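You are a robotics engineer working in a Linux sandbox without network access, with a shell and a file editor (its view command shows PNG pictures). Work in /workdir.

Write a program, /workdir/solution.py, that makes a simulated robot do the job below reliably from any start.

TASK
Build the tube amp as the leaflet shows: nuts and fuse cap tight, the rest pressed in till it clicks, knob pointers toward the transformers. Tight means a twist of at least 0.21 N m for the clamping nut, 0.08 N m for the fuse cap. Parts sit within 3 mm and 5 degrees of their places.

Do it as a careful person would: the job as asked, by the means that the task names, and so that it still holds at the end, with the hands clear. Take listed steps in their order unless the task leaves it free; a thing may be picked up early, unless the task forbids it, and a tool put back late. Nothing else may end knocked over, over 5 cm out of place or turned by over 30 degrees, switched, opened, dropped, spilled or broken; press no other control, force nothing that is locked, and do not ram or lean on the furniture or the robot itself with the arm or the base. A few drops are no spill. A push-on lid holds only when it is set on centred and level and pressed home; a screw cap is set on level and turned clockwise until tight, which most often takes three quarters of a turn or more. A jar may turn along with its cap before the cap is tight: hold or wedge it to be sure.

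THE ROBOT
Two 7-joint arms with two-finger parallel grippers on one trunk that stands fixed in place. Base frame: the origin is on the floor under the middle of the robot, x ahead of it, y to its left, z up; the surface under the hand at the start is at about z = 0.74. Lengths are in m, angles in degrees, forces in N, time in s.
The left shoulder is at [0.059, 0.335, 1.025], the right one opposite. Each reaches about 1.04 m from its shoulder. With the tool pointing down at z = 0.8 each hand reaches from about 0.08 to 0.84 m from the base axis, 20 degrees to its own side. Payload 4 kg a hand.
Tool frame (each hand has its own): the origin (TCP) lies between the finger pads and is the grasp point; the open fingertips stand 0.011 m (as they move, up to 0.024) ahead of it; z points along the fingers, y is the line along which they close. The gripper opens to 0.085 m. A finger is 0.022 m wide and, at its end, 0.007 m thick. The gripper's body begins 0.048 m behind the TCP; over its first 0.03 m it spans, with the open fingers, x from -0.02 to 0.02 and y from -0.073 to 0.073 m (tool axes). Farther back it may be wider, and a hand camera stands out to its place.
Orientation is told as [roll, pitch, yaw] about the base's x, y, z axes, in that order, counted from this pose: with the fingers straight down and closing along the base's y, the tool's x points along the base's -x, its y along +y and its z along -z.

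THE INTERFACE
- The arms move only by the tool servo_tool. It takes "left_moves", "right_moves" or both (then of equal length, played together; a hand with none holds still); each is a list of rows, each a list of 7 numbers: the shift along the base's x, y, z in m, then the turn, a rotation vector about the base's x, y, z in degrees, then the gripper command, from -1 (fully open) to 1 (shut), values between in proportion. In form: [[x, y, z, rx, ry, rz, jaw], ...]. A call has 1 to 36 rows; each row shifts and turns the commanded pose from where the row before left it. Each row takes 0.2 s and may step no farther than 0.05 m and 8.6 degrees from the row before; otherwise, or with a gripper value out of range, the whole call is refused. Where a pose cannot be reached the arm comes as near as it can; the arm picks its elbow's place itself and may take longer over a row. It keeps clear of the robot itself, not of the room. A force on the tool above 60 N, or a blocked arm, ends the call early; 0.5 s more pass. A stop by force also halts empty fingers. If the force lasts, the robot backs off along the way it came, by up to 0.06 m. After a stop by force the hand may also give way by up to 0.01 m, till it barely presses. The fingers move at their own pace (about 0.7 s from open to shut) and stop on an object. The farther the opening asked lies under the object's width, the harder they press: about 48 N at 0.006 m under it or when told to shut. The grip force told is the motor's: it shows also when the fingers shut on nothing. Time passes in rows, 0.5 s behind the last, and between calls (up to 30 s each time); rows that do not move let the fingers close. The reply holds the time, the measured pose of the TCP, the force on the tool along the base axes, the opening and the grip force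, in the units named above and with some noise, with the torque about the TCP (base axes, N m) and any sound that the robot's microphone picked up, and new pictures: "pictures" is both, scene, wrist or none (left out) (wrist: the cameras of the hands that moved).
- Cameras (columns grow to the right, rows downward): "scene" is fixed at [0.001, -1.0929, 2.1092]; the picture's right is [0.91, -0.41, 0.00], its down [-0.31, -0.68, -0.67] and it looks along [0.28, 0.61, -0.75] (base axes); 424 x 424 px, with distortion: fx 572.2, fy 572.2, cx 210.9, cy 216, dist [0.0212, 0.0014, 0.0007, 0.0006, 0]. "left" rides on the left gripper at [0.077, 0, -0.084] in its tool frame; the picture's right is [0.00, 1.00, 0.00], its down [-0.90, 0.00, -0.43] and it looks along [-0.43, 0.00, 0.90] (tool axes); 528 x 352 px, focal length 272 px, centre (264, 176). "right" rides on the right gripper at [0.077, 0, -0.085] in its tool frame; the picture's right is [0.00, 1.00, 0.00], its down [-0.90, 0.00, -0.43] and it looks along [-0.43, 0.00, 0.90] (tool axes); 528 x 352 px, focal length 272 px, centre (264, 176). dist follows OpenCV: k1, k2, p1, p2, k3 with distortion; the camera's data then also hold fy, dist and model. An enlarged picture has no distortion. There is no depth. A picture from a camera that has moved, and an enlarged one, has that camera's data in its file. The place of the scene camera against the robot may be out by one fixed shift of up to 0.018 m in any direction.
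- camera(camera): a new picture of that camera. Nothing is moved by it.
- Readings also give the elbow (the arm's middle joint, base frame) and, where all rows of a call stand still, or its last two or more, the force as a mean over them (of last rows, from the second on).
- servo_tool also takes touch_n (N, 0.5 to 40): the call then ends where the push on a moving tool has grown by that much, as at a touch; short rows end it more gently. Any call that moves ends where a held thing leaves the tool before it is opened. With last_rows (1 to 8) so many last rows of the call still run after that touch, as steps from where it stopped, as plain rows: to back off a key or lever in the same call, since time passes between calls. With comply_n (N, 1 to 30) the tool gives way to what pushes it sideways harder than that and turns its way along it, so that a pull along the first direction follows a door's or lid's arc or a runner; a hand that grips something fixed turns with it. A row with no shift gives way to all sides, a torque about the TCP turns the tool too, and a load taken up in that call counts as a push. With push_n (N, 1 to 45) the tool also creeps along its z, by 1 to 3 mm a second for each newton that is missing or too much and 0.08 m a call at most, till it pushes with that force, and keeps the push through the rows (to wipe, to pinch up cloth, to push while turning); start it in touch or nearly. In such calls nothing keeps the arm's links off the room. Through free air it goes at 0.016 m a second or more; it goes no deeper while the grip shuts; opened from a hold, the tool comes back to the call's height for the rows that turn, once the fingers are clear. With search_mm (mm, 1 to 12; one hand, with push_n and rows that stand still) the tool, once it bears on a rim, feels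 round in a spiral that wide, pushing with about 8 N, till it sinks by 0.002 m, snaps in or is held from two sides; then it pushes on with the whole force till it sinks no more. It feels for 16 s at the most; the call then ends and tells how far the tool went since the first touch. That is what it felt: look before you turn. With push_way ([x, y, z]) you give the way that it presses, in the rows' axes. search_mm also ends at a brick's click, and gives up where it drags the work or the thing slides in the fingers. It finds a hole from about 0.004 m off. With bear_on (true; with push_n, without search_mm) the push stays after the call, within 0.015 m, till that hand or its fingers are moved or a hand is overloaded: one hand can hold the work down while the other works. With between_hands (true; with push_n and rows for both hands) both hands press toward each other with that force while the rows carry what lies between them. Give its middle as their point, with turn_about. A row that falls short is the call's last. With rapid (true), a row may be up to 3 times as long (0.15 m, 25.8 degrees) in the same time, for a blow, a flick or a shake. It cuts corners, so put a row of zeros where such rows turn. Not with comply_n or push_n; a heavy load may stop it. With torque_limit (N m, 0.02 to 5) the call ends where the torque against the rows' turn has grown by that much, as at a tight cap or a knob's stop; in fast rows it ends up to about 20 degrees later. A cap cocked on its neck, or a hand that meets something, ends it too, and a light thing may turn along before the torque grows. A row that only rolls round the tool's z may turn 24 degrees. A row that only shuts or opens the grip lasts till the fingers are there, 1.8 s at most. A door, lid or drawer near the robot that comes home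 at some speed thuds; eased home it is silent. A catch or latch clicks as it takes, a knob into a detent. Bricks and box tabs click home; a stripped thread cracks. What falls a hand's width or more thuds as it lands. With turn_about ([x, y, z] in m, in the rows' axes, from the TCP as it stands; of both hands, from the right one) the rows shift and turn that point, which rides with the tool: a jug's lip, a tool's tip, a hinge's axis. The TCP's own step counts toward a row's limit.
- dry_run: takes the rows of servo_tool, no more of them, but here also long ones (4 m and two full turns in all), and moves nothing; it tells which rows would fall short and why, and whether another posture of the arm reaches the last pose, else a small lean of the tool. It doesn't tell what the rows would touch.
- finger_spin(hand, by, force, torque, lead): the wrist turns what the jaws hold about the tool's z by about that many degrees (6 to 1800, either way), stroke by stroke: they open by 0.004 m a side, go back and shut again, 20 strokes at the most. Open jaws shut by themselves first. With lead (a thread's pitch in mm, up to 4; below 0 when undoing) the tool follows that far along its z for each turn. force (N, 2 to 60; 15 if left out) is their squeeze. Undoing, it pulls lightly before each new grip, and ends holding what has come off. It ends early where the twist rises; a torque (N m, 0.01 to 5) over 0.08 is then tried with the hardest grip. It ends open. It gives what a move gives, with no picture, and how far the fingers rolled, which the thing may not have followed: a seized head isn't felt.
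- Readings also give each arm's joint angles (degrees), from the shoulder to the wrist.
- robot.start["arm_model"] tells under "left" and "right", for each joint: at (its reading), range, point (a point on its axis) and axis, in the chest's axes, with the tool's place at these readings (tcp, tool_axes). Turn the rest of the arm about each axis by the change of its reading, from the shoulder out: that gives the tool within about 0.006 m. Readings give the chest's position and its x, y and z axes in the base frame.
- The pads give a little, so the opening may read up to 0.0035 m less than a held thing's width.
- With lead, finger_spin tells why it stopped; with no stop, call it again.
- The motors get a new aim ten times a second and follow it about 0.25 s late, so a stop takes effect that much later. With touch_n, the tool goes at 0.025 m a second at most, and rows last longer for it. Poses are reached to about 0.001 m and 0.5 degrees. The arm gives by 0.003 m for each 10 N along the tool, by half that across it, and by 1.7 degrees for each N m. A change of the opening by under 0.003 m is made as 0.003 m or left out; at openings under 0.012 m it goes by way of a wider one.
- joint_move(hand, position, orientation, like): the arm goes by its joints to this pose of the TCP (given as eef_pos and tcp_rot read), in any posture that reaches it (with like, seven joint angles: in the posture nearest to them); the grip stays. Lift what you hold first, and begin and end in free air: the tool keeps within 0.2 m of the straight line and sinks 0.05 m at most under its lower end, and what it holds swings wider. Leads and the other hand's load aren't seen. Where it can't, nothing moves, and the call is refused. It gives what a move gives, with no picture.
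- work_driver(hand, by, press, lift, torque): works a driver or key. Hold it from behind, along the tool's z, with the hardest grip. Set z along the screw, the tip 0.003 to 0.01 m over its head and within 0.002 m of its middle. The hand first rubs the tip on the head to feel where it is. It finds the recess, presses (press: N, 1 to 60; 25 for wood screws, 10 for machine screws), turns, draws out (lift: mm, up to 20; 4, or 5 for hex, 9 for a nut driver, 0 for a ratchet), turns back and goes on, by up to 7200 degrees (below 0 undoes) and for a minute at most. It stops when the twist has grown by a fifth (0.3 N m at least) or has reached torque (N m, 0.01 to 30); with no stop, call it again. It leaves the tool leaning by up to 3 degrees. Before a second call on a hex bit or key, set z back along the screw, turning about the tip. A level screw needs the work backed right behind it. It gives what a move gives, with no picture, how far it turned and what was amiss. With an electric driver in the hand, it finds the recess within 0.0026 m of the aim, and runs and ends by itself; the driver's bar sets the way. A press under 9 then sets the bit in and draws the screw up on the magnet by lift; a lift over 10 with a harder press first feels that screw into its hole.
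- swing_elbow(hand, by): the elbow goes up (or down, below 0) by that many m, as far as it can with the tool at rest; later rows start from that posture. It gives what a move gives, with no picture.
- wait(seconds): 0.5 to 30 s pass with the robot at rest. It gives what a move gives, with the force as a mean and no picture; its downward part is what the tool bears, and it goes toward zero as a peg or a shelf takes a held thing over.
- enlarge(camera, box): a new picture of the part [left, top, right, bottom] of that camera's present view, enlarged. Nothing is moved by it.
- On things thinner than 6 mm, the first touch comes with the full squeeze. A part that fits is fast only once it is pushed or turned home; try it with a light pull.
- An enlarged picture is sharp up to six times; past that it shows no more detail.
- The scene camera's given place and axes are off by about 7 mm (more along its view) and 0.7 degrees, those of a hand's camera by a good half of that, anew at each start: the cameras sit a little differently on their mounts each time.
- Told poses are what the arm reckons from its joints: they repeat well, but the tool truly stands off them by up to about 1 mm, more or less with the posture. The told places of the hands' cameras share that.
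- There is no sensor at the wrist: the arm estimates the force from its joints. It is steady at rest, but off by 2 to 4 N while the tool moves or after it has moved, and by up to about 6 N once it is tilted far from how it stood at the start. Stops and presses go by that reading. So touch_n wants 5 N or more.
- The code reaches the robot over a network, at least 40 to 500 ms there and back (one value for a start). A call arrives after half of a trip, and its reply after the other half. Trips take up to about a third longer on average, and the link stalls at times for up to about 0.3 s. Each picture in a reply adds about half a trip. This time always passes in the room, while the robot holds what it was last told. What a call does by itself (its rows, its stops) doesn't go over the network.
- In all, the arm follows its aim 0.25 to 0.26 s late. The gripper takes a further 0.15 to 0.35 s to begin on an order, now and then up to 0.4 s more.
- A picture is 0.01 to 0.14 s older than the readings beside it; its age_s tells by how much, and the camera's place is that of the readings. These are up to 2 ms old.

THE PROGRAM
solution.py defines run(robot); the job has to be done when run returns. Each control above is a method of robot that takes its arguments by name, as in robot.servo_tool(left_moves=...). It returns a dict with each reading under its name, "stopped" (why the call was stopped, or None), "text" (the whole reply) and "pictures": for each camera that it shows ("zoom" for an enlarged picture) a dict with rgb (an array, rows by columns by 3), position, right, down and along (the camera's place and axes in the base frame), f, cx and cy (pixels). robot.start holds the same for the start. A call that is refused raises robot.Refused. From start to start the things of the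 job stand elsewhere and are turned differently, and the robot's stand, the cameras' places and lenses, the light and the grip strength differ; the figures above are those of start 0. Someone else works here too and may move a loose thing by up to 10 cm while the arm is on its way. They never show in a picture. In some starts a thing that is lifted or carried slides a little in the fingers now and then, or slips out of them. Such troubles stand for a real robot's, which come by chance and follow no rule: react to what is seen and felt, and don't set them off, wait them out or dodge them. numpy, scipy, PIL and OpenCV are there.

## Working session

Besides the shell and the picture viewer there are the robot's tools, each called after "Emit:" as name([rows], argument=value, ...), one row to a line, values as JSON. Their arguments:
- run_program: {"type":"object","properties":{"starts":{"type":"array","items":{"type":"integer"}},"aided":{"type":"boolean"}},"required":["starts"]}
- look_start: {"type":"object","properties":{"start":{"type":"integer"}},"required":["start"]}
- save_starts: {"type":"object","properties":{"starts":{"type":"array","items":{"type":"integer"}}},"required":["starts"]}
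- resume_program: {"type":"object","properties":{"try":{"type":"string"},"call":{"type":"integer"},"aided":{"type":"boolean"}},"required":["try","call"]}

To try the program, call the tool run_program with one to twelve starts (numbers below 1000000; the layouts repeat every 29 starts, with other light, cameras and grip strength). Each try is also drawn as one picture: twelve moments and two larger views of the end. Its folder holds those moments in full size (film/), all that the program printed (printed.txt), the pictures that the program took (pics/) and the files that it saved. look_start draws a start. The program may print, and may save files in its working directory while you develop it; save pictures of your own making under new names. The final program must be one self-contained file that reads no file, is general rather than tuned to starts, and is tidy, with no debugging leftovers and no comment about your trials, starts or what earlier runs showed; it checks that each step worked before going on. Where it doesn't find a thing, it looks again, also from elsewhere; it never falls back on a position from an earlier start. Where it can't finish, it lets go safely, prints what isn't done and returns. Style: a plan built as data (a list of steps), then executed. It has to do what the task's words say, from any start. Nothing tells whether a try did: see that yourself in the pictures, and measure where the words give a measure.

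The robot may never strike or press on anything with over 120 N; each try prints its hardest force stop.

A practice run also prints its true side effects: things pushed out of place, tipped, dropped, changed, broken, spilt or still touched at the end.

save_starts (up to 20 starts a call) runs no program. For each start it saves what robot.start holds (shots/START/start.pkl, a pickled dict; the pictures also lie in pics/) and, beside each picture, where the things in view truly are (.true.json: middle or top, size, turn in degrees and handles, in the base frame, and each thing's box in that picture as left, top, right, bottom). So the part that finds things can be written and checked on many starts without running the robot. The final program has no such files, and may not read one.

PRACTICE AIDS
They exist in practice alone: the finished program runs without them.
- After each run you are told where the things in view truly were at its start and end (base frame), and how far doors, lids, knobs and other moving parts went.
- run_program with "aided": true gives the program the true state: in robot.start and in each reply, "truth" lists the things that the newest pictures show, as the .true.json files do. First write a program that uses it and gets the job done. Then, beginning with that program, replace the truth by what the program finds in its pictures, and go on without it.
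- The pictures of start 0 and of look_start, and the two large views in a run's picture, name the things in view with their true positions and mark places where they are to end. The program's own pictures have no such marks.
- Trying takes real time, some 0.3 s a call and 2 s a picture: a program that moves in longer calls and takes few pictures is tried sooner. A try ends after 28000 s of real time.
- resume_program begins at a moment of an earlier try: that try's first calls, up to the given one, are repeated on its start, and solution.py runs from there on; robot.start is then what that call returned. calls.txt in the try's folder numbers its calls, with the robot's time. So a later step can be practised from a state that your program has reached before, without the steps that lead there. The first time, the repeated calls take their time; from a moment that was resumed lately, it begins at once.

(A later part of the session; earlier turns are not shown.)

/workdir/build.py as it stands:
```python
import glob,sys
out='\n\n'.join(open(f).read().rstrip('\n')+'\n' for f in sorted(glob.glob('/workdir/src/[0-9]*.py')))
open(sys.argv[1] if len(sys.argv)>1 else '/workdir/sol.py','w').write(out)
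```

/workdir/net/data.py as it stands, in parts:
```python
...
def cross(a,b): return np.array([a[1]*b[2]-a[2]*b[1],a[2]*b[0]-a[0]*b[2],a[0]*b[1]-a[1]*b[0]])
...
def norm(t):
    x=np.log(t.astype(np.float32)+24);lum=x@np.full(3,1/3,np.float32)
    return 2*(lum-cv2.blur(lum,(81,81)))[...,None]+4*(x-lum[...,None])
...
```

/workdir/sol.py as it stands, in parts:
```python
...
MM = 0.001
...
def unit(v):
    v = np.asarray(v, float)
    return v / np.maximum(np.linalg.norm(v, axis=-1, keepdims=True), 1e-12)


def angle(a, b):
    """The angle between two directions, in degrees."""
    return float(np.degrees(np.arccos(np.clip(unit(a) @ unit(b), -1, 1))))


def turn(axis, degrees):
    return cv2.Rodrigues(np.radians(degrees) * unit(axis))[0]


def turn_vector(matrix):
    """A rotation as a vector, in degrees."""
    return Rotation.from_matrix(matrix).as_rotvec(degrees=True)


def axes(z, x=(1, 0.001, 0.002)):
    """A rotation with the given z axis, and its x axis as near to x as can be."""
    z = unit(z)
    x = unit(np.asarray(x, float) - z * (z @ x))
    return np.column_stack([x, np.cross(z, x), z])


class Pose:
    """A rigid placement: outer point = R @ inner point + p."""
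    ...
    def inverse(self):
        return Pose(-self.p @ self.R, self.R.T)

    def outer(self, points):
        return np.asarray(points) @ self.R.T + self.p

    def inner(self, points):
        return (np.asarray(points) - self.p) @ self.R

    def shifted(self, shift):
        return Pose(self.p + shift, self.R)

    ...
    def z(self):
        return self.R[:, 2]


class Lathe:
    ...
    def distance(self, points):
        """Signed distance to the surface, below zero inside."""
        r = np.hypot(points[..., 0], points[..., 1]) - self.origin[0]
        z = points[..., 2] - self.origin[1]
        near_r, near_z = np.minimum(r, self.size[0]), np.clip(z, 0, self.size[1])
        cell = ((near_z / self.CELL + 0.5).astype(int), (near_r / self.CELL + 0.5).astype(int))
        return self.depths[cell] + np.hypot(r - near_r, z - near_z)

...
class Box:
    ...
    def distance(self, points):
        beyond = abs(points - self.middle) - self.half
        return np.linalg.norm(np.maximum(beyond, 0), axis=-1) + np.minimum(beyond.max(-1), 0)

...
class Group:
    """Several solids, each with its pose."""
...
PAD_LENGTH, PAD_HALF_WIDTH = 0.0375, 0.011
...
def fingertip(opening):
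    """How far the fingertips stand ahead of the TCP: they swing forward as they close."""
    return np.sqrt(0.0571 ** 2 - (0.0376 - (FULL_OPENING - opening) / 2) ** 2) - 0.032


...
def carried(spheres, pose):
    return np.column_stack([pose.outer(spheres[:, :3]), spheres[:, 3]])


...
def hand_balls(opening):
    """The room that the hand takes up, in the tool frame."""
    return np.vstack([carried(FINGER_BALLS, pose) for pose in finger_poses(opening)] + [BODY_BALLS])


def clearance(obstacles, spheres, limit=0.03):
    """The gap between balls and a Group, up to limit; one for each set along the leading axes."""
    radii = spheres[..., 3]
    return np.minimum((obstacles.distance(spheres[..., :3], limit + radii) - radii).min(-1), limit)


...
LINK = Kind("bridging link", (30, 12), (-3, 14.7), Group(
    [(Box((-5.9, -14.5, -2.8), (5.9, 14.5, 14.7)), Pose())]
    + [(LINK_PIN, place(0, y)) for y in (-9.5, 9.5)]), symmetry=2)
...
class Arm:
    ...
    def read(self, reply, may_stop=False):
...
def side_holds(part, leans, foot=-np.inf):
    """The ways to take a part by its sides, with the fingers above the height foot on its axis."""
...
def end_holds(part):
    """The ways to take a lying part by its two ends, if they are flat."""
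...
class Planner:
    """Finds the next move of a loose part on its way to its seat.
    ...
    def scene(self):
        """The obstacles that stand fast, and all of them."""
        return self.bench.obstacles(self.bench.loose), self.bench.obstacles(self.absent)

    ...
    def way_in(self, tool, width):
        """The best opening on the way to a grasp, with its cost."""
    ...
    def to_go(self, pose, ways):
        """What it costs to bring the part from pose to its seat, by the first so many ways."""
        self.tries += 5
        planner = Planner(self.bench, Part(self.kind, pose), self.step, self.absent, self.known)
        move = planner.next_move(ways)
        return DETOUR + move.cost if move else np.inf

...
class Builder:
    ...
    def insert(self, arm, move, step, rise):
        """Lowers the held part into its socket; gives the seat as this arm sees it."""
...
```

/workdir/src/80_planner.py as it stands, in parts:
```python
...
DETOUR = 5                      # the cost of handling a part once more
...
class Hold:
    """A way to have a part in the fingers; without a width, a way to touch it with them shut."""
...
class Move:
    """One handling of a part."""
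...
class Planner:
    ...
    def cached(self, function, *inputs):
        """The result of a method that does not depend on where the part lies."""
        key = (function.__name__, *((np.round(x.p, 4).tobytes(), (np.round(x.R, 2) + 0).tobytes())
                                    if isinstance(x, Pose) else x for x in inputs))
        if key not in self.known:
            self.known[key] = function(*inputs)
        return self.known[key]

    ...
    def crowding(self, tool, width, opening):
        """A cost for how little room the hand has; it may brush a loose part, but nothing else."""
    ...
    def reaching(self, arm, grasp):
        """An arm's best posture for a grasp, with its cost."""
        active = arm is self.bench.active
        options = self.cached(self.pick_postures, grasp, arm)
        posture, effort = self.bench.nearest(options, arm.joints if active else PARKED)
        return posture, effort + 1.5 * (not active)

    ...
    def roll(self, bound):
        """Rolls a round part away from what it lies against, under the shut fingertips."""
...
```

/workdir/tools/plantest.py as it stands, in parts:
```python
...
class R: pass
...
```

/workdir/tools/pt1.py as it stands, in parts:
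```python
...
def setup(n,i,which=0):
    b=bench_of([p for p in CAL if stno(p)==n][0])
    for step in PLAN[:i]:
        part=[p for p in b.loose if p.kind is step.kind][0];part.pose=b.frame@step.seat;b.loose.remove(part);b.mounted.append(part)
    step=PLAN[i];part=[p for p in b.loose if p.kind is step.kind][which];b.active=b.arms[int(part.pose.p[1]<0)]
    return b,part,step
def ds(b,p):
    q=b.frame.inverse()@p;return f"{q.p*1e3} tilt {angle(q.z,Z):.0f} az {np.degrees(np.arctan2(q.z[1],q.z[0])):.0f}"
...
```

```bash
cd /workdir && cat src/80_planner.py tools/plantest.py tools/pt1.py; cat /tmp/d.py
```

```text
# ---------------------------------------------------------------- choosing grasps

RELEASE = 8 * MM                # how much wider than the part the fingers open to let go
DETOUR = 5                      # the cost of handling a part once more

# How far the tool may lean from the part's axis, by where the part is to go, and at what cost.
SEAT_LEANS = {0: 0, 15: 2.2, 30: 2.9, 45: 4, 60: 5.6}
STANDING_LEANS = {0: 0, 15: 0.1, 30: 0.3, 45: 0.6, 60: 1}
LYING_LEANS = {30: 2.3, 45: 0, 60: 0, 75: 0, 90: 0, 110: 0, 135: 0, 150: 2.3}


def backed(tool, distance):
    return tool.shifted(-distance * tool.z)


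@dataclass(eq=False)
class Hold:
    """A way to have a part in the fingers; without a width, a way to touch it with them shut."""
    tool: Pose              # in the part's frame
    width: float
    cost: float


@dataclass
class Move:
    """One handling of a part."""
    part: Part
    arm: Arm
    hold: Hold
    opening: float          # on the way to the grasp
    posture: np.ndarray     # at the start of that way
    goal: Pose              # of the part
    cost: float             # with all that has to follow
    final: bool = False


@functools.lru_cache(maxsize=None)
def pinches(kind, lean, face):
    """Where the pads can take a part by faces this wide (mm), the best first.

    Gives the height on its axis, its depth between the pads, a cost, and a number that like ones share.
    """
    low, high = kind.waist
    sine, cosine = np.sin(np.radians(lean)), np.cos(np.radians(lean))
    grid = np.mgrid[low - 8:high + 9, -8:16] if lean else np.mgrid[high:high + 0.5, 4:26]
    height, depth = grid.reshape(2, -1, 1)
    across, along = np.mgrid[-face / 2:face / 2:5j if face else 1j, low + 0.25:high:0.5].reshape(2, -1)
    back = depth + (along - height) * cosine + across * sine
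    touched = (abs((along - height) * sine - across * cosine) < 10.5) & (back > 0.7) & (back < 30)
    length, shares = touched.mean(1) * (high - low), touched / (touched.sum(1)[:, None] + 1e-9)
    off_middle = shares @ along - (low + high) / 2
    cost = (np.maximum(0, min(18, high - low) - length) / 5) ** 2 + abs(off_middle * sine) / 30
    cost += abs((shares * back).sum(1) - 11) / 10
    order = [k for k in cost.argsort() if length[k] >= 4]
    family = depth[order, 0] // 3 * 100 + np.rint(off_middle[order] / (1 if face else 9))
    return height[order, 0] * MM, depth[order, 0] * MM, cost[order], family


def side_holds(part, leans, foot=-np.inf):
    """The ways to take a part by its sides, with the fingers above the height foot on its axis."""
    kind, up = part.kind, part.pose.R.T @ Z
    if kind is LINK:
        rolls = [(90 * k, kind.widths[k % 2], kind.widths[1 - k % 2]) for k in range(4)]
    else:
        rolls = [(np.degrees(np.arctan2(up[1], up[0])) + roll, kind.widths[0], 0)
                 for roll in range(0, 360, 15)]
    floor = (kind.skin[:, :3] @ up).min()
    for (roll, width, face), lean in itertools.product(rolls, {*leans, *(-lean for lean in leans)}):
        attitude = turn(Z, roll) @ turn(Y, lean) @ DOWN
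        skew, tilt = np.degrees([np.arcsin(abs(attitude[:, 1] @ up) * 0.9999),
                                 np.arccos(-attitude[:, 2] @ up * 0.9999)])
        if tilt > 63 or skew > (47 if lean == 0 else 32):
            continue
        heights, depths, costs, families = pinches(kind, abs(lean), face)
        tips = np.outer(heights, Z) + np.outer(depths, attitude[:, 2])
        extent = attitude[:, :2] * [PAD_HALF_WIDTH, (width / 2 + 7) * MM]
        room = np.minimum(tips @ up - abs(up @ extent).sum() - floor,
                          tips[:, 2] - abs(Z @ extent).sum() - foot)
        clear = np.flatnonzero(room > 0.9 * MM)
        for k in clear[np.unique(families[clear], return_index=True)[1]]:
            cost = costs[k] + leans[abs(lean)] + (tilt / 60) ** 2 + (skew / 25) ** 2 * (lean != 0)
            yield Hold(Pose(tips[k] - attitude[:, 2] * fingertip(width * MM), attitude), width * MM, cost)


def end_holds(part):
    """The ways to take a lying part by its two ends, if they are flat."""
    kind, up = part.kind, part.pose.R.T @ Z
    if kind in DOMED or abs(up[2]) > 0.4:
        return
    if kind is LINK:
        ways = [way for way in (X, Y, -X, -Y) if way @ up > 0.7]
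    else:
        ways = [turn(Z, roll) @ unit(up * [1, 1, 0]) for roll in range(-30, 31, 15)]
    length, floor = kind.top - kind.bottom, (kind.skin[:, :3] @ up).min()
    for way, side in itertools.product(ways, (-1, 1)):
        attitude = axes(-way, side * np.cross(way, Z))
        depth = min(-floor - 1.5 * MM - PAD_HALF_WIDTH * abs(attitude[:, 0] @ up), 8 * MM)
        yield Hold(Pose(way * (fingertip(length) - depth), attitude), length, 3 + angle(way, up) / 30)


class Planner:
    """Finds the next move of a loose part on its way to its seat.

    To look ahead, it asks a planner for the part as it would lie then; absent are the parts that
    would no longer be in their places.
    """

    def __init__(self, bench, part, step, absent=(), known=None):
        self.bench, self.part, self.step, self.absent = bench, part, step, (*absent, part)
        self.kind = part.kind
        self.known = {} if known is None else known
        self.tries = 0

    def cached(self, function, *inputs):
        """The result of a method that does not depend on where the part lies."""
        key = (function.__name__, *((np.round(x.p, 4).tobytes(), (np.round(x.R, 2) + 0).tobytes())
                                    if isinstance(x, Pose) else x for x in inputs))
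            self.known[key] = function(*inputs)

    def scene(self):
        """The obstacles that stand fast, and all of them."""
        return self.bench.obstacles(self.bench.loose), self.bench.obstacles(self.absent)

    def crowding(self, tool, width, opening):
        """A cost for how little room the hand has; it may brush a loose part, but nothing else."""
        fixed, obstacles = self.cached(self.scene)
        spheres = np.array([carried(hand_balls(round(gap, 3)), tool) for gap in (width, opening)])
        if clearance(fixed, spheres, 2 * MM).min() < 0.7 * MM:
            return np.inf
        gap = clearance(obstacles, spheres[1] + [0, 0, 4 * MM, 0], 5 * MM)
        gap = min(gap, clearance(obstacles, spheres[1], 2 * MM) + 3 * MM)
        return ((5 * MM - gap) / (2 * MM)) ** 2 + self.bench.bad_luck(tool) if gap > -4 * MM else np.inf

    def way_in(self, tool, width):
        """The best opening on the way to a grasp, with its cost."""
        own = carried(hand_balls(round(width + 0.01, 3)), self.part.pose.inverse() @ tool)
        if clearance(solids(self.kind.body), own[own[:, 3] > 7 * MM]) < 3 * MM:
            return np.inf, None
        options = []
        for spare, cost in ((12 * MM, 0), (6 * MM, 1.5)):
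            options.append((cost + self.cached(self.crowding, tool, width, width + spare), width + spare))
            if options[0][0] < 1.5:
                break
        return min(options)

    def pick_postures(self, tool, arm):
        tools = [backed(tool, APPROACH), tool, tool.shifted(LIFT * Z)]
        return self.bench.postures(arm, tools, self.cached(self.bench.room, arm))

    def place_postures(self, tool, arm, rise):
        tools = [tool.shifted(rise * Z), tool, backed(tool, 0.06)]
        return self.bench.postures(arm, tools, self.cached(self.bench.room, arm))

    def reaching(self, arm, grasp):
        """An arm's best posture for a grasp, with its cost."""
        active = arm is self.bench.active
        options = self.cached(self.pick_postures, grasp, arm)
        posture, effort = self.bench.nearest(options, arm.joints if active else PARKED)
        return posture, effort + 1.5 * (not active)

    def placing(self, arm, hold, goals, start, bound=np.inf, ways=0):
        """The best of the goals for a held part: its cost and the part's pose."""
        best, least = (bound, None), DETOUR + 2 if ways else 0
        for extra, goal in goals:
            extra += least
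            if extra + 0.5 >= best[0] or best[1] and self.tries > 100:
                continue
            tool, rise = goal @ hold.tool, self.bench.rise(self.kind, goal)
            options = self.cached(self.place_postures, Pose(tool.p.round(2), tool.R), arm, rise)
            cost = extra + self.bench.nearest(options, start)[1]
            if cost < best[0]:
                cost += self.cached(self.crowding, tool, hold.width, hold.width + RELEASE)
            if cost < best[0] and ways:
                alike = goal if self.kind is LINK else Pose(goal.p, axes(goal.z))
                cost += max(self.cached(self.to_go, alike, ways) - least, 0)
            if cost < best[0] and len(self.place_postures(tool, arm, rise)[0]):
                best = cost, goal
        return best

    def to_go(self, pose, ways):
        """What it costs to bring the part from pose to its seat, by the first so many ways."""
        self.tries += 5
        planner = Planner(self.bench, Part(self.kind, pose), self.step, self.absent, self.known)
        move = planner.next_move(ways)
        return DETOUR + move.cost if move else np.inf

    def best_move(self, holds, goals_for, bound, ways=0):
        """The best move that takes the part to one of goals_for(hold), if one costs less than bound."""
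        best, self.tries, least = None, 0, 1 + (DETOUR + 2) * (ways > 0)
        for hold in sorted(holds, key=lambda hold: hold.cost):
            if hold.cost + least > bound or best and self.tries > 60:
                break
            grasp = self.part.pose @ hold.tool
            for arm in self.bench.arms:
                posture, effort = self.reaching(arm, grasp)
                if hold.cost + effort + least < bound:
                    crowded, opening = self.way_in(grasp, hold.width)
                    cost = hold.cost + effort + crowded
                    if cost + least < bound:
                        self.tries += 1
                        rest, goal = self.placing(arm, hold, goals_for(hold), posture, bound - cost, ways)
                        if goal:
                            best = Move(self.part, arm, hold, opening, posture, goal, cost + rest)
                            bound = best.cost
        return best

    def foot(self):
        """How far down the upright part's axis the fingers may reach."""
        return max(self.kind.bottom, (self.kind.waist[0] - 4.5) * MM)

    def seats(self, hold):
        """The poses in which the part may be left in its socket."""
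        seat, symmetry = self.bench.frame @ self.step.seat, self.kind.symmetry
        roll = np.degrees(np.arctan2(-hold.tool.R[0, 1], hold.tool.R[1, 1]))
        spins = np.arange(0, 360, 360 / symmetry) if symmetry else np.arange(0, 360, 15) - roll
        return [(2 * slack, seat @ Pose(slack * MM * Z, turn(Z, spin)))
                for slack in {0, self.step.slack} for spin in spins]

    def spots(self):
        """Free places on the mat, each with a cost."""
        bench, reach = self.bench, self.kind.body.reach
        grid = bench.frame.outer(np.mgrid[-0.145:0.09:0.015, -0.31:0.32:0.015, -0.04:0:1].reshape(3, -1).T)
        things = Group([(bench.fixtures(), Pose())]
                       + [(part.kind.body, part.pose) for part in bench.loose if part not in self.absent])
        gaps = things.distance(grid, reach + 0.035) - reach
        costs = (0.035 - gaps) * 60 + 2 * np.linalg.norm(grid - self.part.pose.p, axis=1)
        costs += 3 * abs(grid[:, 1]) + np.where(gaps < 0.004, np.inf, 0)
        for arm in bench.arms:
            costs += np.maximum(0.32 - np.linalg.norm((grid - arm.linkage.shoulder)[:, :2], axis=1), 0) * 40
        found = []
        while len(found) < 7 and costs.min() < np.inf:
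            best = grid[costs.argmin()]
            found.append((costs.min(), best + Z * (bench.frame.p[2] + MAT_LEVEL - best[2])))
            costs[np.linalg.norm(grid - best, axis=1) < 0.11] = np.inf
        return found

    def rests(self, up, ahead):
        """Poses on free places of the mat, with this direction of the part's frame upward."""
        height = -(self.kind.skin[:, :3] @ up).min()
        attitudes = [turn(Z, yaw) @ axes(up, ahead).T for yaw in range(0, 360, 30)]
        return [(cost, Pose(spot + Z * height, attitude))
                for cost, spot in self.cached(self.spots) for attitude in attitudes]

    def standing(self, hold):
        return self.rests(Z, hold.tool.R[:, 1] + hold.tool.R[:, 0] * 1e-3)

    def lying(self, hold):
        _, closing, down = hold.tool.R.T
        up = np.cross(closing, Z) if abs(closing[2]) < 0.5 else down * [1, 1, 0]
        return self.rests(unit(up if up @ down < 0 else -up), Z)

    def seat(self, bound):
        leans = {0: 0} if self.step.action == "screw" else SEAT_LEANS
        holds = side_holds(self.part, leans, self.foot() - self.step.slack * MM)
        move = self.best_move(holds, self.seats, bound)
        return move and replace(move, final=True)

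    def stand_up(self, bound, ways=1):
        holds = side_holds(self.part, STANDING_LEANS, self.foot())
        return None if self.kind is LINK else self.best_move(holds, self.standing, bound, ways)

    def lay_down(self, bound, ways=2):
        holds = [*side_holds(self.part, LYING_LEANS), *end_holds(self.part)]
        return self.best_move(holds, self.lying, bound, ways)

    def roll(self, bound):
        """Rolls a round part away from what it lies against, under the shut fingertips."""
        pose, best = self.part.pose, None
        if self.kind is LINK or abs(pose.z[2]) > 0.15:
            return None
        top = pose.outer(np.mean(self.kind.waist) * MM * Z) + Z * (self.kind.widths[0] / 2 * MM + fingertip(0))
        for distance in (11, -11, 15, -15, 8, -8):
            shift = unit(np.cross(Z, pose.z)) * distance * MM
            rolled = carried(self.kind.skin, pose.shifted(shift + 3 * MM * Z))
            if clearance(self.cached(self.scene)[1], rolled) < 1 * MM:
                continue
            for side, arm in itertools.product((-1, 1), self.bench.arms):
                tool = Pose(top - shift / 2, axes(-Z, side * shift))
                posture, cost = self.reaching(arm, tool)
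                cost += max(self.crowding(tool.shifted(k * shift), 0, 0) for k in (0, 2))
                if cost + 2 * DETOUR < bound:
                    cost += self.cached(self.to_go, pose.shifted(shift), 3)
                    if cost < bound:
                        hold = Hold(pose.inverse() @ tool, 0, 0)
                        best, bound = Move(self.part, arm, hold, 0, posture, pose.shifted(shift), cost), cost
        return best

    def make_room(self, bound):
        """Puts a part aside that lies too near to this one."""
        skin = carried(self.kind.skin, self.part.pose)
        gaps = {other: clearance(Group([(other.kind.body, other.pose)]), skin)
                for other in self.bench.loose if other not in self.absent}
        near = sorted((other for other in gaps if gaps[other] < 0.015), key=gaps.get)
        freed = near and Planner(self.bench, self.part, self.step, near).next_move(4, bound - DETOUR)
        for other in near if freed else []:
            planner, spare = Planner(self.bench, other, None), bound - DETOUR - freed.cost
            lies_well = other.kind in SLENDER and abs(other.pose.z[2]) < 0.7
            move = (planner.lay_down if lies_well else planner.stand_up)(spare, ways=0)
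            if move:
                return replace(move, cost=move.cost + DETOUR + freed.cost)
        return None

    def next_move(self, ways=5, bound=70):
        """The first move of the cheapest series; each way may be followed by those before it."""
        best = None
        for way, good_enough, limit in [(self.seat, 0, 30), (self.stand_up, 11, 45), (self.lay_down, 19, 60),
                                        (self.roll, 22, 70), (self.make_room, 16, 70)][:ways]:
            if bound > good_enough:
                best = way(min(bound, limit)) or best
                bound = best.cost if best else bound
        return best
from vis import *
L=pickle.load(open('/workdir/labels.pkl','rb'));LEAF=pickle.load(open('/workdir/leaf.pkl','rb'))
class R: pass
def bench_of(path):
    r=R();r.start=pickle.load(open('/workdir/shots/0/start.pkl','rb'));b=Bench(r)
    b.frame=CAL[path][0];b.leaflet=LEAF[path];b.loose=[Part(KEY[o['k']],o['pose']) for o in L[path]]
    for a in b.arms: a.joints=PARKED.copy()
    return b
def lean(m): return 'R' if m.hold.width==0 else 'E' if abs(m.hold.tool.R[2,1])>.5 else f"{angle(m.hold.tool.z,-Z):.0f}"
if __name__=='__main__':
  for path in CAL:
    if len(sys.argv)>1 and str(stno(path)) not in sys.argv[1].split(','): continue
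    b=bench_of(path);out=[];t0=time.time()
    for step in PLAN:
        c=[p for p in b.loose if p.kind is step.kind];part=c[-int(len(sys.argv)>2)];s=step.kind.name.split()[-1][:5] if step.kind not in(SMALL_TUBE,POWER_TUBE,RECTIFIER) else step.kind.name[:5];s+=':';t1=time.time()
        for k in range(5):
            m=Planner(b,part,step).next_move()
            if m is None: s+='NONE ';break
            b.active=m.arm;m.arm.joints=m.posture
            s+=f"{'' if m.part is part else '('+m.part.kind.name+')'}{m.arm.side[0]}{lean(m)}{'F' if m.final else 'S' if m.goal.z[2]>.9 else 'L'}{m.cost:.0f} ";m.part.pose=m.goal
            if m.final: break
        if time.time()-t1>8: s+=f'[{time.time()-t1:.0f}s] '
        part.pose=b.frame@step.seat;b.loose.remove(part);b.mounted.append(part)
        if k or m is None or m.cost>13 or '[' in s: out.append(s)
    print(stno(path),f'{time.time()-t0:.0f}s',''.join(out),flush=True)
"""pt1.py layout step [which]: all ways for one part"""
from plantest import *
np.set_printoptions(precision=1,suppress=True,linewidth=200)
def setup(n,i,which=0):
    b=bench_of([p for p in CAL if stno(p)==n][0])
    for step in PLAN[:i]:
        part=[p for p in b.loose if p.kind is step.kind][0];part.pose=b.frame@step.seat;b.loose.remove(part);b.mounted.append(part)
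    step=PLAN[i];part=[p for p in b.loose if p.kind is step.kind][which];b.active=b.arms[int(part.pose.p[1]<0)]
    return b,part,step
def ds(b,p):
    q=b.frame.inverse()@p;return f"{q.p*1e3} tilt {angle(q.z,Z):.0f} az {np.degrees(np.arctan2(q.z[1],q.z[0])):.0f}"
if __name__=='__main__':
  for a in sys.argv[1:]:
    n,i,k=map(int,a.split(','));b,part,step=setup(n,i);print(n,part.kind.name,ds(b,part.pose),'base',part.pose.p*1e3)
    P=Planner(b,part,step)
    for w in [P.seat,P.stand_up,P.lay_down,P.roll,P.make_room][:k]:
        t=time.time();m=w(50);print('  ',w.__name__,f'{time.time()-t:.1f}s',m and f"{m.arm.side} {lean(m)} cost {m.cost:.1f} hold {m.hold.cost:.1f} reach {P.reaching(m.arm,m.part.pose@m.hold.tool)[1]:.1f} in {P.way_in(m.part.pose@m.hold.tool,m.hold.width)[0]:.1f} q {m.posture.round()} goal {ds(b,m.goal)}",flush=True)
import sys;sys.path.insert(0,'/workdir/tools')
from pt1 import *
def who(G,sp):
    d=[(clearance(Group([m]),sp),k) for k,m in enumerate(G.members)];g,k=min(d);m=G.members[k]
    j=(Group([m]).distance(sp[:,:3],.1)-sp[:,3]).argmin()
    return f"{g*1e3:.1f} {type(m[0]).__name__} {b.frame.inner(G.middles[k])*1e3} ball {j}/{len(sp)} {b.frame.inner(sp[j,:3])*1e3}"
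for n,i,w in ((3,17,0),(20,12,0),(20,12,1),(6,15,0)):
    b,part,step=setup(n,i,w);print(n,ds(b,part.pose));P=Planner(b,part,step);fixed,ob=P.scene();pose=part.pose
    if n==6:
        for h in end_holds(part):
            t=pose@h.tool;print('  ',b.frame.R.T@t.z,[round(P.reaching(a,t)[1],1) for a in b.arms],P.way_in(t,h.width),who(ob,carried(hand_balls(.066),t)))
        continue
    top = pose.outer(np.mean(P.kind.waist) * MM * Z) + Z * (P.kind.widths[0] / 2 * MM + fingertip(0))
    for d in (11,-11):
        shift = unit(np.cross(Z, pose.z)) * d * MM
        print(' ',d,who(ob,carried(P.kind.skin, pose.shifted(shift + 3 * MM * Z))),P.to_go(pose.shifted(shift),3))
        for side in (-1,1):
            t=Pose(top - shift / 2, axes(-Z, side * shift));print('     ',[round(P.reaching(a,t)[1],1) for a in b.arms],[who(ob,carried(hand_balls(0),t.shifted(k*shift))) for k in (0,2)])
```

```bash
cd /workdir && cat tools/ed.py tools/vis.py tools/runs.py && python3 - <<'E'
import sys;sys.path.insert(0,'tools')
from ed import sub
f='src/80_planner.py'
s=open(f).read()
a=s.index('    def roll(self');b=s.index('    def make_room')
s=s[:a]+'''    def roll(self, bound):
        """Rolls a round part away from what it lies against, under the shut fingertips."""
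        pose, best = self.part.pose, None
        if self.kind is LINK or abs(pose.z[2]) > 0.15:
            return None
        top = pose.outer(np.mean(self.kind.waist) * MM * Z) + Z * self.kind.widths[0] / 2 * MM
        across = unit(np.cross(Z, pose.z))
        tilts = [np.eye(3)] + [turn(axis, tilt) for axis in (pose.z, across) for tilt in (-40, -20, 20, 40)]
        for shift in np.outer([11, -11, 15, -15, 8, -8], across * MM):
            rolled = carried(self.kind.skin, pose.shifted(shift + 4 * MM * Z))
            if clearance(self.cached(self.scene)[1], rolled) < 0.5 * MM:
                continue
            for tilt, side, arm in itertools.product(tilts, (-1, 1), self.bench.arms):
                attitude = tilt @ axes(-Z, side * shift)
                lowest = Z * fingertip(0) - np.sign(attitude[2].round(1)) * [PAD_HALF_WIDTH, 7 * MM, 0]
                tool = Pose(top - shift / 2 - attitude @ lowest, attitude)
                posture, cost = self.reaching(arm, tool)
                if cost + 2 * DETOUR < bound:
                    cost += max(self.crowding(tool.shifted(k * shift), 0, 0) for k in (0, 2))
                if cost + 2 * DETOUR < bound:
                    cost += angle(tool.z, -Z) / 15 + self.cached(self.to_go, pose.shifted(shift), 3)
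                    if cost < bound:
                        hold = Hold(pose.inverse() @ tool, 0, 0)
                        best, bound = Move(self.part, arm, hold, 0, posture, pose.shifted(shift), cost), cost
        return best

'''+s[b:]
open(f,'w').write(s)
E
python3 build.py; export OMP_NUM_THREADS=1 OPENBLAS_NUM_THREADS=1; cd tools; (python3 pt1.py 3,17,5 16,17,5 16,16,5 & python3 pt1.py 20,12,5 20,13,5 6,14,5; wait)
```

```text
def sub(f,a,b):
    s=open(f).read();assert s.count(a)==1,(f,a,s.count(a));open(f,'w').write(s.replace(a,b))
import sys,pickle,glob,json,time,cv2,numpy as np
sys.path.insert(0,'/workdir');sys.path.insert(0,'/workdir/tools')
from sol import *
import dat,ex
from mont import mont
_u,_,_v=np.linalg.svd(ex.CAMR); CAM=Pose([0.076,0.0003,-0.0845],_u@_v)
def pics_of(path,mounts=None,tags=None):
    h,D=dat.load(path); out=[]; last={}
    for i,d in enumerate(D):
        if 'tp' in d: last[d['hand']]=d
        if tags and d['tag'] not in tags: continue
        l=last[d['hand']]; d['rgb']=dat.rgb(d); del d['png']
        p=Picture(d,d['hand'],Pose(l['tp'],ex.rpy2R(l['trot'])),l['width'],mounts[d['hand']] if mounts else Pose())
        p.tag=d['tag']; p.i=i; p.joints=l['joints']; out.append(p)
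    return out
def draw(pic,items,k=2,around=None,crop=None,size=None,gain=1):
    im=pic.rgb[...,::-1]
    if gain!=1: im=np.clip(im*gain,0,255).astype(np.uint8)
    o=np.zeros(2)
    if crop is not None:
        c=pic.pixels(crop[0]); r=crop[1]*pic.f/pic.eye.inner(crop[0])[2]; k=size/(2*r); o=c-r+.5
        im=cv2.warpAffine(im,np.array([[k,0,-(o[0]-.5)*k-.5],[0,k,-(o[1]-.5)*k-.5]]),(size,size),flags=cv2.INTER_CUBIC)
    else: im=cv2.resize(im,None,fx=k,fy=k,interpolation=cv2.INTER_CUBIC)
    for it in items:
        solid,pose=it[:2]; col=it[2] if len(it)>2 else (0,255,0)
        t=trace_solid(pic,solid,pose,.001,around)
        for q,s in zip((pic.pixels(t.points)+.5-o)*k-.5,t.support()):
            cv2.circle(im,(int(q[0]*16),int(q[1]*16)),13,col if s>.25 else (255,0,255),-1,cv2.LINE_AA,4)
    return im
def stno(path): return int(path.split('start')[-1].split('/')[0])
CAL=pickle.load(open('/workdir/cal.pkl','rb'))
def run_pics(path,tags=('wide','zoom','cal','calz','ov')): return pics_of('/workdir/'+path,CAL[path][1],tags)
def side_view(pic,pose,w,h,res=.0002):
    """image of the plane through the part's axis (horizontal in the image), facing the camera"""
    up=unit(np.cross(pic.eye.p-pose.p,pose.z))
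    a,b=np.meshgrid((np.arange(w)-w/2+.5)*res,(h/2-.5-np.arange(h))*res)
    uv=pic.pixels(pose.p+a[...,None]*pose.z+b[...,None]*up).astype(np.float32)
    return cv2.remap(pic.rgb,uv,None,cv2.INTER_CUBIC)[...,::-1].copy()
def grid(im,res=.2,z0=0):
    h,w=im.shape[:2]; o=im.copy()
    for z in range(-100,101,5):
        x=int(w/2+(z-z0)/res); cv2.line(o,(x,0),(x,h),(0,255,255) if z%10==0 else (255,255,0),1)
        y=int(h/2+z/res); cv2.line(o,(0,y),(w,y),(0,255,255) if z%10==0 else (255,255,0),1)
    o=cv2.addWeighted(im,.8,o,.2,0)
    for z in range(-100,101,10): cv2.putText(o,str(z),(int(w/2+(z-z0)/res)-8,10),0,.35,(0,0,255),1)
    return o
KEY=dict(zip('transformer fuse nut cap capacitor jewel link knob small shield power rectifier'.split(),KINDS))
def pick(P,c,around,n=8,margin=20):
    V=[p for p in P if p.shows(c[None],margin)[0] and not around.hides(c[None]+Z*.005,p.eye.p)[0] and angle(p.eye.p-c,Z)<62]
    out=[]
    while V and len(out)<n:
        sc=[np.linalg.norm(p.eye.p-c)/p.f/MM*(1+2*sum(np.exp(-(angle(p.eye.p-c,o.eye.p-c)/20)**2) for o in out)) for p in V]
        out.append(V.pop(int(np.argmin(sc))))
    return out
import sys,pickle,glob,re,cv2,numpy as np
sys.path.insert(0,'/workdir');sys.path.insert(0,'/workdir/tools')
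from vis import *
import dev
np.set_printoptions(precision=2,suppress=True,linewidth=200)
class R: pass
def bench_at(run,i):
    r=R();r.start=pickle.load(open('/workdir/shots/0/start.pkl','rb'))
    try: r.start=pickle.load(open(f'/workdir/runs/{run}/start.pkl','rb'))
    except OSError: r.start=pickle.load(open(f'/workdir/shots/{stno(run)}/start.pkl','rb'))
    b=Bench(r);dev.restore(b,f'/workdir/runs/{run}/state_{i}.pkl');return b
def lines(run): return open(f'/workdir/runs/{run}/log.txt').read().split('\n')
def nums(s): return np.array([float(x) for x in re.findall(r'-?\d+\.?\d*',s)])
mk=lambda L:[Part(KINDS[k],Pose(*q),t,s) for k,q,s,t in L]
def pics(run,want=lambda d:True):
    out=[];f=open(f'/workdir/runs/{run}/pics.pkl','rb');i=-1
    while True:
        try: d=pickle.load(f)
        except EOFError: return out
        i+=1;d['i']=i
        if not want(d): continue
        p,Rm=d['told']
        P=Picture(dict(rgb=cv2.imdecode(d['jpg'],1)[...,::-1].copy(),f=d['f'],cx=d['c'][0]+.5,cy=d['c'][1]+.5,right=Rm[:,0],down=Rm[:,1],along=Rm[:,2],position=p),d['side'],Pose(*d['tool']),d['opening'],Pose(*d['mount']),d['target'])
        P.i,P.n,P.by,P.load,P.loose,P.mounted,P.frame,P.run=i,d['n'],d['by'],d['load'] and mk([d['load']])[0],mk(d['loose']),mk(d['mounted']),Pose(*d['frame']),run
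        out.append(P)
20 small tube [ 41.9 329.9 -37.9] tilt 92 az 91 base [520.4 326.3 762.4]
   seat 0.1s None
   stand_up 0.0s None
3 power tube [175.4  30.1 -45.9] tilt 92 az 88 base [717.5  50.7 754.2]
   seat 0.6s None
   stand_up 0.0s None
   lay_down 0.7s None
   lay_down 1.3s None
   roll 2.6s None
   make_room 0.0s None
20 small tube [-48.1 370.8 -51.5] tilt 88 az -179 base [433.5 373.6 748.9]
   seat 0.1s None
   stand_up 0.0s None
   roll 1.8s left R cost 17.2 hold 0.0 reach 0.8 in 0.6 q [ 22.  50. -13.  65.  27.  51. -48.] goal [160.4  30.6 -45.9] tilt 92 az 88
   make_room 0.0s None
   lay_down 0.6s None
16 power tube [173.5  24.4 -45.5] tilt 92 az 88 base [707.3 -23.9 755. ]
   seat 0.5s None
   stand_up 0.0s None
   lay_down 1.4s None
   roll 1.6s right R cost 20.6 hold 0.0 reach 0.9 in 0.1 q [ 25.  51. -13.  64.  28.  53. -51.] goal [158.5  25.  -45.5] tilt 92 az 88
   make_room 0.0s None
16 power tube [ 90.4 323.6  -4.5] tilt 0 az 122 base [640.1 279.2 796. ]
   seat 0.2s left 0 cost 1.3 hold 0.0 reach 0.8 in 0.0 q [  5.  43.   0.  68.  -0.  69. -83.] goal [-4.  66.  42.7] tilt 0 az -73
   stand_up 0.3s left 0 cost 9.1 hold 0.0 reach 0.6 in 0.0 q [ 5. 43.  0. 68. -0. 69. 52.] goal [-85.  230.   -6.5] tilt 0 az -165
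   roll 11.3s left R cost 24.0 hold 0.0 reach 0.9 in 0.0 q [ -6.  24.  -0. 115.   0.  41. -81.] goal [-48.4 385.8 -51.5] tilt 88 az -179
   make_room 0.0s None
   lay_down 7.9s right 45 cost 19.6 hold 0.7 reach 2.6 in 1.4 q [ 64.  64.  -0.  51.  51.  53. -88.] goal [-85.  230.  -33.1] tilt 90 az -117
   roll 0.0s None
   make_room 0.0s None
6 tube shield [ 144.  -132.1  -45.8] tilt 90 az 90 base [ 784.9 -156.   754.9]
   seat 0.2s None
   stand_up 0.0s None
   lay_down 0.7s None
   roll 0.0s None
   make_room 0.0s None
```

```bash
cd /workdir && export OMP_NUM_THREADS=1 OPENBLAS_NUM_THREADS=1; cat > /tmp/d.py <<'E'
import sys;sys.path.insert(0,'/workdir/tools')
from pt1 import *
def who(G,sp):
    d=[(clearance(Group([m]),sp),k) for k,m in enumerate(G.members)];g,k=min(d);m=G.members[k]
    j=(Group([m]).distance(sp[:,:3],.1)-sp[:,3]).argmin()
    return f"{g*1e3:.1f} {type(m[0]).__name__} {b.frame.inner(G.middles[k])*1e3} ball {j}/{len(sp)} {b.frame.inner(sp[j,:3])*1e3}"
for n,i,w in ((20,12,0),(6,14,0)):
    b,part,step=setup(n,i,w);print(n,ds(b,part.pose),'leaflet',ds(b,b.leaflet),turn_vector(b.frame.R.T@b.leaflet.R));P=Planner(b,part,step);fixed,ob=P.scene();pose=part.pose
    for o in b.loose:
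        if np.linalg.norm(o.pose.p-pose.p)<.11: print('   near',o.kind.name,ds(b,o.pose))
    if n==6:
        for h in end_holds(part):
            t=pose@h.tool;print('  ',b.frame.R.T@t.z,[round(P.reaching(a,t)[1],1) for a in b.arms],P.way_in(t,h.width),who(ob,carried(hand_balls(.066),t)))
    for d in (11,-11):
        shift = unit(np.cross(Z, pose.z)) * d * MM
        print(' ',d,who(ob,carried(P.kind.skin, pose.shifted(shift + 4 * MM * Z))),P.to_go(pose.shifted(shift),3))
    H=sorted(side_holds(part,LYING_LEANS),key=lambda h:-clearance(fixed,carried(hand_balls(round(h.width+.006,3)),pose@h.tool)))
    for h in H[:14]:
        t=pose@h.tool;print('  ',b.frame.R.T@t.z,round(h.cost,1),[round(P.reaching(a,t)[1],1) for a in b.arms],who(fixed,carried(hand_balls(round(h.width+.006,3)),t)),'|',who(ob,carried(hand_balls(round(h.width+.006,3)),t)))
E
python3 /tmp/d.py; ls shots shots/20 shots/20/pics runs/010_start20 runs/009_start6
```

```text
20 [ 41.9 329.9 -37.9] tilt 92 az 91 leaflet [186.6 -39.7 -59. ] tilt 0 az -126 [ 0.1 -0.1 -1.4]
   near small tube [ 41.9 329.9 -37.9] tilt 92 az 91
   near small tube [-48.1 370.8 -51.5] tilt 88 az -179
  11 -4.9 Box [ 15.  261.9 -42.2] ball 26/48 [ 25.1 309.4 -41.6] inf
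  -11 4.5 Box [-30.  -0. -54.] ball 25/48 [ 53.2 309.6 -43.5] inf
   [-0.2 -0.3 -0.9] 9.2 [np.float64(0.8), inf] -0.0 Box [ 90.  261.9 -42.2] ball 29/95 [ 66.3 312.4 -32.1] | -0.0 Box [ 90.  261.9 -42.2] ball 29/95 [ 66.3 312.4 -32.1]
   [-0.2 -0.3 -0.9] 9.2 [np.float64(1.0), inf] -0.0 Box [ 90.  261.9 -42.2] ball 67/95 [ 66.3 312.4 -32.1] | -0.0 Box [ 90.  261.9 -42.2] ball 67/95 [ 66.3 312.4 -32.1]
   [-0.2 -0.3 -0.9] 8.9 [np.float64(0.8), inf] -0.2 Box [ 90.  261.9 -42.2] ball 29/95 [ 66.2 321.4 -32.4] | -0.2 Box [ 90.  261.9 -42.2] ball 29/95 [ 66.2 321.4 -32.4]
   [-0.2 -0.3 -0.9] 8.9 [np.float64(1.0), inf] -0.2 Box [ 90.  261.9 -42.2] ball 67/95 [ 66.2 321.4 -32.4] | -0.2 Box [ 90.  261.9 -42.2] ball 67/95 [ 66.2 321.4 -32.4]
   [-0.2  0.7 -0.7] 10.0 [np.float64(1.3), np.float64(2.5)] -0.2 Box [ 90.  261.9 -42.2] ball 26/95 [ 66.2 313.2 -32.5] | -0.2 Box [ 90.  261.9 -42.2] ball 26/95 [ 66.2 313.2 -32.5]
   [-0.2  0.7 -0.7] 10.0 [np.float64(1.0), np.float64(2.7)] -0.2 Box [ 90.  261.9 -42.2] ball 64/95 [ 66.2 313.2 -32.5] | -0.2 Box [ 90.  261.9 -42.2] ball 64/95 [ 66.2 313.2 -32.5]
   [-0.2 -0.3 -0.9] 8.8 [np.float64(0.8), inf] -0.3 Box [ 90.  261.9 -42.2] ball 29/95 [ 66.1 326.4 -32.6] | -0.3 Box [ 90.  261.9 -42.2] ball 29/95 [ 66.1 326.4 -32.6]
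   [-0.2 -0.3 -0.9] 8.8 [np.float64(1.0), inf] -0.3 Box [ 90.  261.9 -42.2] ball 67/95 [ 66.1 326.4 -32.6] | -0.3 Box [ 90.  261.9 -42.2] ball 67/95 [ 66.1 326.4 -32.6]
   [-0.2 -0.3 -0.9] 8.9 [np.float64(0.8), inf] -0.4 Box [ 90.  261.9 -42.2] ball 29/95 [ 66.1 331.4 -32.8] | -0.4 Box [ 90.  261.9 -42.2] ball 29/95 [ 66.1 331.4 -32.8]
   [-0.2 -0.3 -0.9] 8.9 [np.float64(1.0), inf] -0.4 Box [ 90.  261.9 -42.2] ball 67/95 [ 66.1 331.4 -32.8] | -0.4 Box [ 90.  261.9 -42.2] ball 67/95 [ 66.1 331.4 -32.8]
   [-0.2  0.7 -0.7] 9.8 [np.float64(1.3), np.float64(2.5)] -0.4 Box [ 90.  261.9 -42.2] ball 26/95 [ 66.1 322.2 -32.8] | -0.4 Box [ 90.  261.9 -42.2] ball 26/95 [ 66.1 322.2 -32.8]
   [-0.2  0.7 -0.7] 9.8 [np.float64(1.0), np.float64(2.7)] -0.4 Box [ 90.  261.9 -42.2] ball 64/95 [ 66.1 322.2 -32.8] | -0.4 Box [ 90.  261.9 -42.2] ball 64/95 [ 66.1 322.2 -32.8]
   [-0.2  0.3 -0.9] 7.6 [np.float64(1.0), inf] -0.5 Box [ 90.  261.9 -42.2] ball 26/95 [ 66.1 316.2 -32.8] | -0.5 Box [ 90.  261.9 -42.2] ball 26/95 [ 66.1 316.2 -32.8]
   [-0.2  0.3 -0.9] 7.6 [np.float64(0.8), inf] -0.5 Box [ 90.  261.9 -42.2] ball 64/95 [ 66.1 316.2 -32.8] | -0.5 Box [ 90.  261.9 -42.2] ball 64/95 [ 66.1 316.2 -32.8]
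6 [ 144.  -132.1  -45.8] tilt 90 az 90 leaflet [156.5  -1.4 -57.8] tilt 0 az 60 [-0.1  0.1 -0. ]
   near tube shield [ 144.  -132.1  -45.8] tilt 90 az 90
   [ 0.5  0.  -0.9] [inf, np.float64(0.9)] (inf, np.float64(0.0646)) -21.6 Lathe [  50.  -105.    13.2] ball 89/95 [  51.3 -132.3   30.8]
   [ 0.5  0.  -0.9] [inf, np.float64(1.3)] (inf, np.float64(0.0646)) -13.6 Box [ 0.  0. -1.] ball 91/95 [  19.8 -132.3   11.4]
   [ 0.3  0.  -1. ] [inf, np.float64(0.8)] (inf, np.float64(0.0646)) -2.2 Lathe [  50. -105.   34.] ball 89/95 [  74.6 -132.4   51.2]
   [ 0.3  0.  -1. ] [inf, np.float64(1.5)] (inf, np.float64(0.0646)) -10.2 Lathe [  50. -105.   34.] ball 91/95 [  39.1 -132.4   40.6]
   [-0.  0. -1.] [inf, inf] (inf, np.float64(0.0646)) -21.3 Box [284.8  -1.2  44.1] ball 91/95 [ 223.  -132.5   64.8]
   [-0.  0. -1.] [inf, inf] (np.float64(0.6758731821909736), np.float64(0.0706)) 3.0 Box [-30.   0. -54.] ball 52/95 [ 136.5 -168.6  -47. ]
   [-0.3  0.  -1. ] [inf, inf] (inf, np.float64(0.0646)) -55.9 Box [284.8  -1.2  44.1] ball 91/95 [ 249.  -132.4   40.6]
   [-0.3  0.  -1. ] [inf, inf] (inf, np.float64(0.0646)) -22.9 Box [284.8  -1.2  44.1] ball 89/95 [ 213.5 -132.4   51.2]
   [-0.5  0.  -0.9] [inf, inf] (inf, np.float64(0.0646)) -82.8 Box [284.8  -1.2  44.1] ball 91/95 [ 268.3 -132.3   11.4]
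   [-0.5  0.  -0.9] [inf, inf] (inf, np.float64(0.0646)) -53.2 Box [284.8  -1.2  44.1] ball 89/95 [ 236.7 -132.4   30.8]
  11 -3.3 Box [-30.   0. -54.] ball 21/84 [ 124.7 -161.3  -51.3] inf
  -11 -4.7 Box [284.8  -1.2  44.1] ball 31/84 [ 165.8 -161.3  -50.5] inf
   [-0.  -0.3 -1. ] 9.1 [inf, inf] -4.7 Box [284.8  -1.2  44.1] ball 13/95 [ 168. -107.  -47.] | -4.7 Box [284.8  -1.2  44.1] ball 13/95 [ 168. -107.  -47.]
   [-0.  -0.3 -1. ] 9.1 [inf, inf] -4.7 Box [284.8  -1.2  44.1] ball 51/95 [ 168. -107.  -47.] | -4.7 Box [284.8  -1.2  44.1] ball 51/95 [ 168. -107.  -47.]
   [-0.  -0.3 -1. ] 8.8 [inf, inf] -4.8 Box [284.8  -1.2  44.1] ball 13/95 [ 168. -116.  -47.] | -4.8 Box [284.8  -1.2  44.1] ball 13/95 [ 168. -116.  -47.]
   [-0.  -0.3 -1. ] 8.8 [inf, inf] -4.8 Box [284.8  -1.2  44.1] ball 51/95 [ 168. -116.  -47.] | -4.8 Box [284.8  -1.2  44.1] ball 51/95 [ 168. -116.  -47.]
   [-0.  -0.3 -1. ] 8.5 [inf, inf] -4.8 Box [284.8  -1.2  44.1] ball 13/95 [ 168.  -125.   -47.1] | -4.8 Box [284.8  -1.2  44.1] ball 13/95 [ 168.  -125.   -47.1]
   [-0.  -0.3 -1. ] 8.5 [inf, inf] -4.8 Box [284.8  -1.2  44.1] ball 51/95 [ 168.  -125.   -47.1] | -4.8 Box [284.8  -1.2  44.1] ball 51/95 [ 168.  -125.   -47.1]
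   [-0.  -0.3 -1. ] 8.3 [inf, inf] -4.8 Box [284.8  -1.2  44.1] ball 13/95 [ 168.  -130.   -47.1] | -4.8 Box [284.8  -1.2  44.1] ball 13/95 [ 168.  -130.   -47.1]
   [-0.  -0.3 -1. ] 8.3 [inf, inf] -4.8 Box [284.8  -1.2  44.1] ball 51/95 [ 168.  -130.   -47.1] | -4.8 Box [284.8  -1.2  44.1] ball 51/95 [ 168.  -130.   -47.1]
   [-0.  -0.3 -1. ] 8.5 [inf, inf] -4.8 Box [284.8  -1.2  44.1] ball 13/95 [ 168.  -135.   -47.1] | -4.8 Box [284.8  -1.2  44.1] ball 13/95 [ 168.  -135.   -47.1]
   [-0.  -0.3 -1. ] 8.5 [inf, inf] -4.8 Box [284.8  -1.2  44.1] ball 51/95 [ 168.  -135.   -47.1] | -4.8 Box [284.8  -1.2  44.1] ball 51/95 [ 168.  -135.   -47.1]
   [-0.  -0.3 -1. ] 8.8 [inf, inf] -4.9 Box [284.8  -1.2  44.1] ball 13/95 [ 168.  -144.   -47.1] | -4.9 Box [284.8  -1.2  44.1] ball 13/95 [ 168.  -144.   -47.1]
   [-0.  -0.3 -1. ] 8.8 [inf, inf] -4.9 Box [284.8  -1.2  44.1] ball 51/95 [ 168.  -144.   -47.1] | -4.9 Box [284.8  -1.2  44.1] ball 51/95 [ 168.  -144.   -47.1]
   [-0.  -0.3 -1. ] 9.1 [inf, inf] -4.9 Box [284.8  -1.2  44.1] ball 13/95 [ 168.  -153.   -47.2] | -4.9 Box [284.8  -1.2  44.1] ball 13/95 [ 168.  -153.   -47.2]
   [-0.  -0.3 -1. ] 9.1 [inf, inf] -4.9 Box [284.8  -1.2  44.1] ball 51/95 [ 168.  -153.   -47.2] | -4.9 Box [284.8  -1.2  44.1] ball 51/95 [ 168.  -153.   -47.2]
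runs/009_start6:
calls.txt
film.png
printed.txt
solution.py

runs/010_start20:
calls.txt
film.png
printed.txt
solution.py

shots:
0
1
10
11
12
13
14
15
16
17
18
19
2
20
21
22
23
24
25
26
27
28
3
4
5
6
7
8
9

shots/20:
pics
start.pkl

shots/20/pics:
000_left.json
000_left.png
000_left.true.json
000_right.json
000_right.png
000_right.true.json
000_scene.json
000_scene.png
000_scene.true.json
```

```bash
cd /workdir && python3 - <<'E'
import cv2,numpy as np
ims=[]
for n in (6,20):
    row=[cv2.resize(cv2.imread(f'shots/{n}/pics/000_{c}.png'),(792,528),interpolation=cv2.INTER_CUBIC) for c in ('left','right')]
    ims.append(np.hstack(row))
cv2.imwrite('/tmp/a.png',np.vstack(ims))
E
```

```text
(no output)
```

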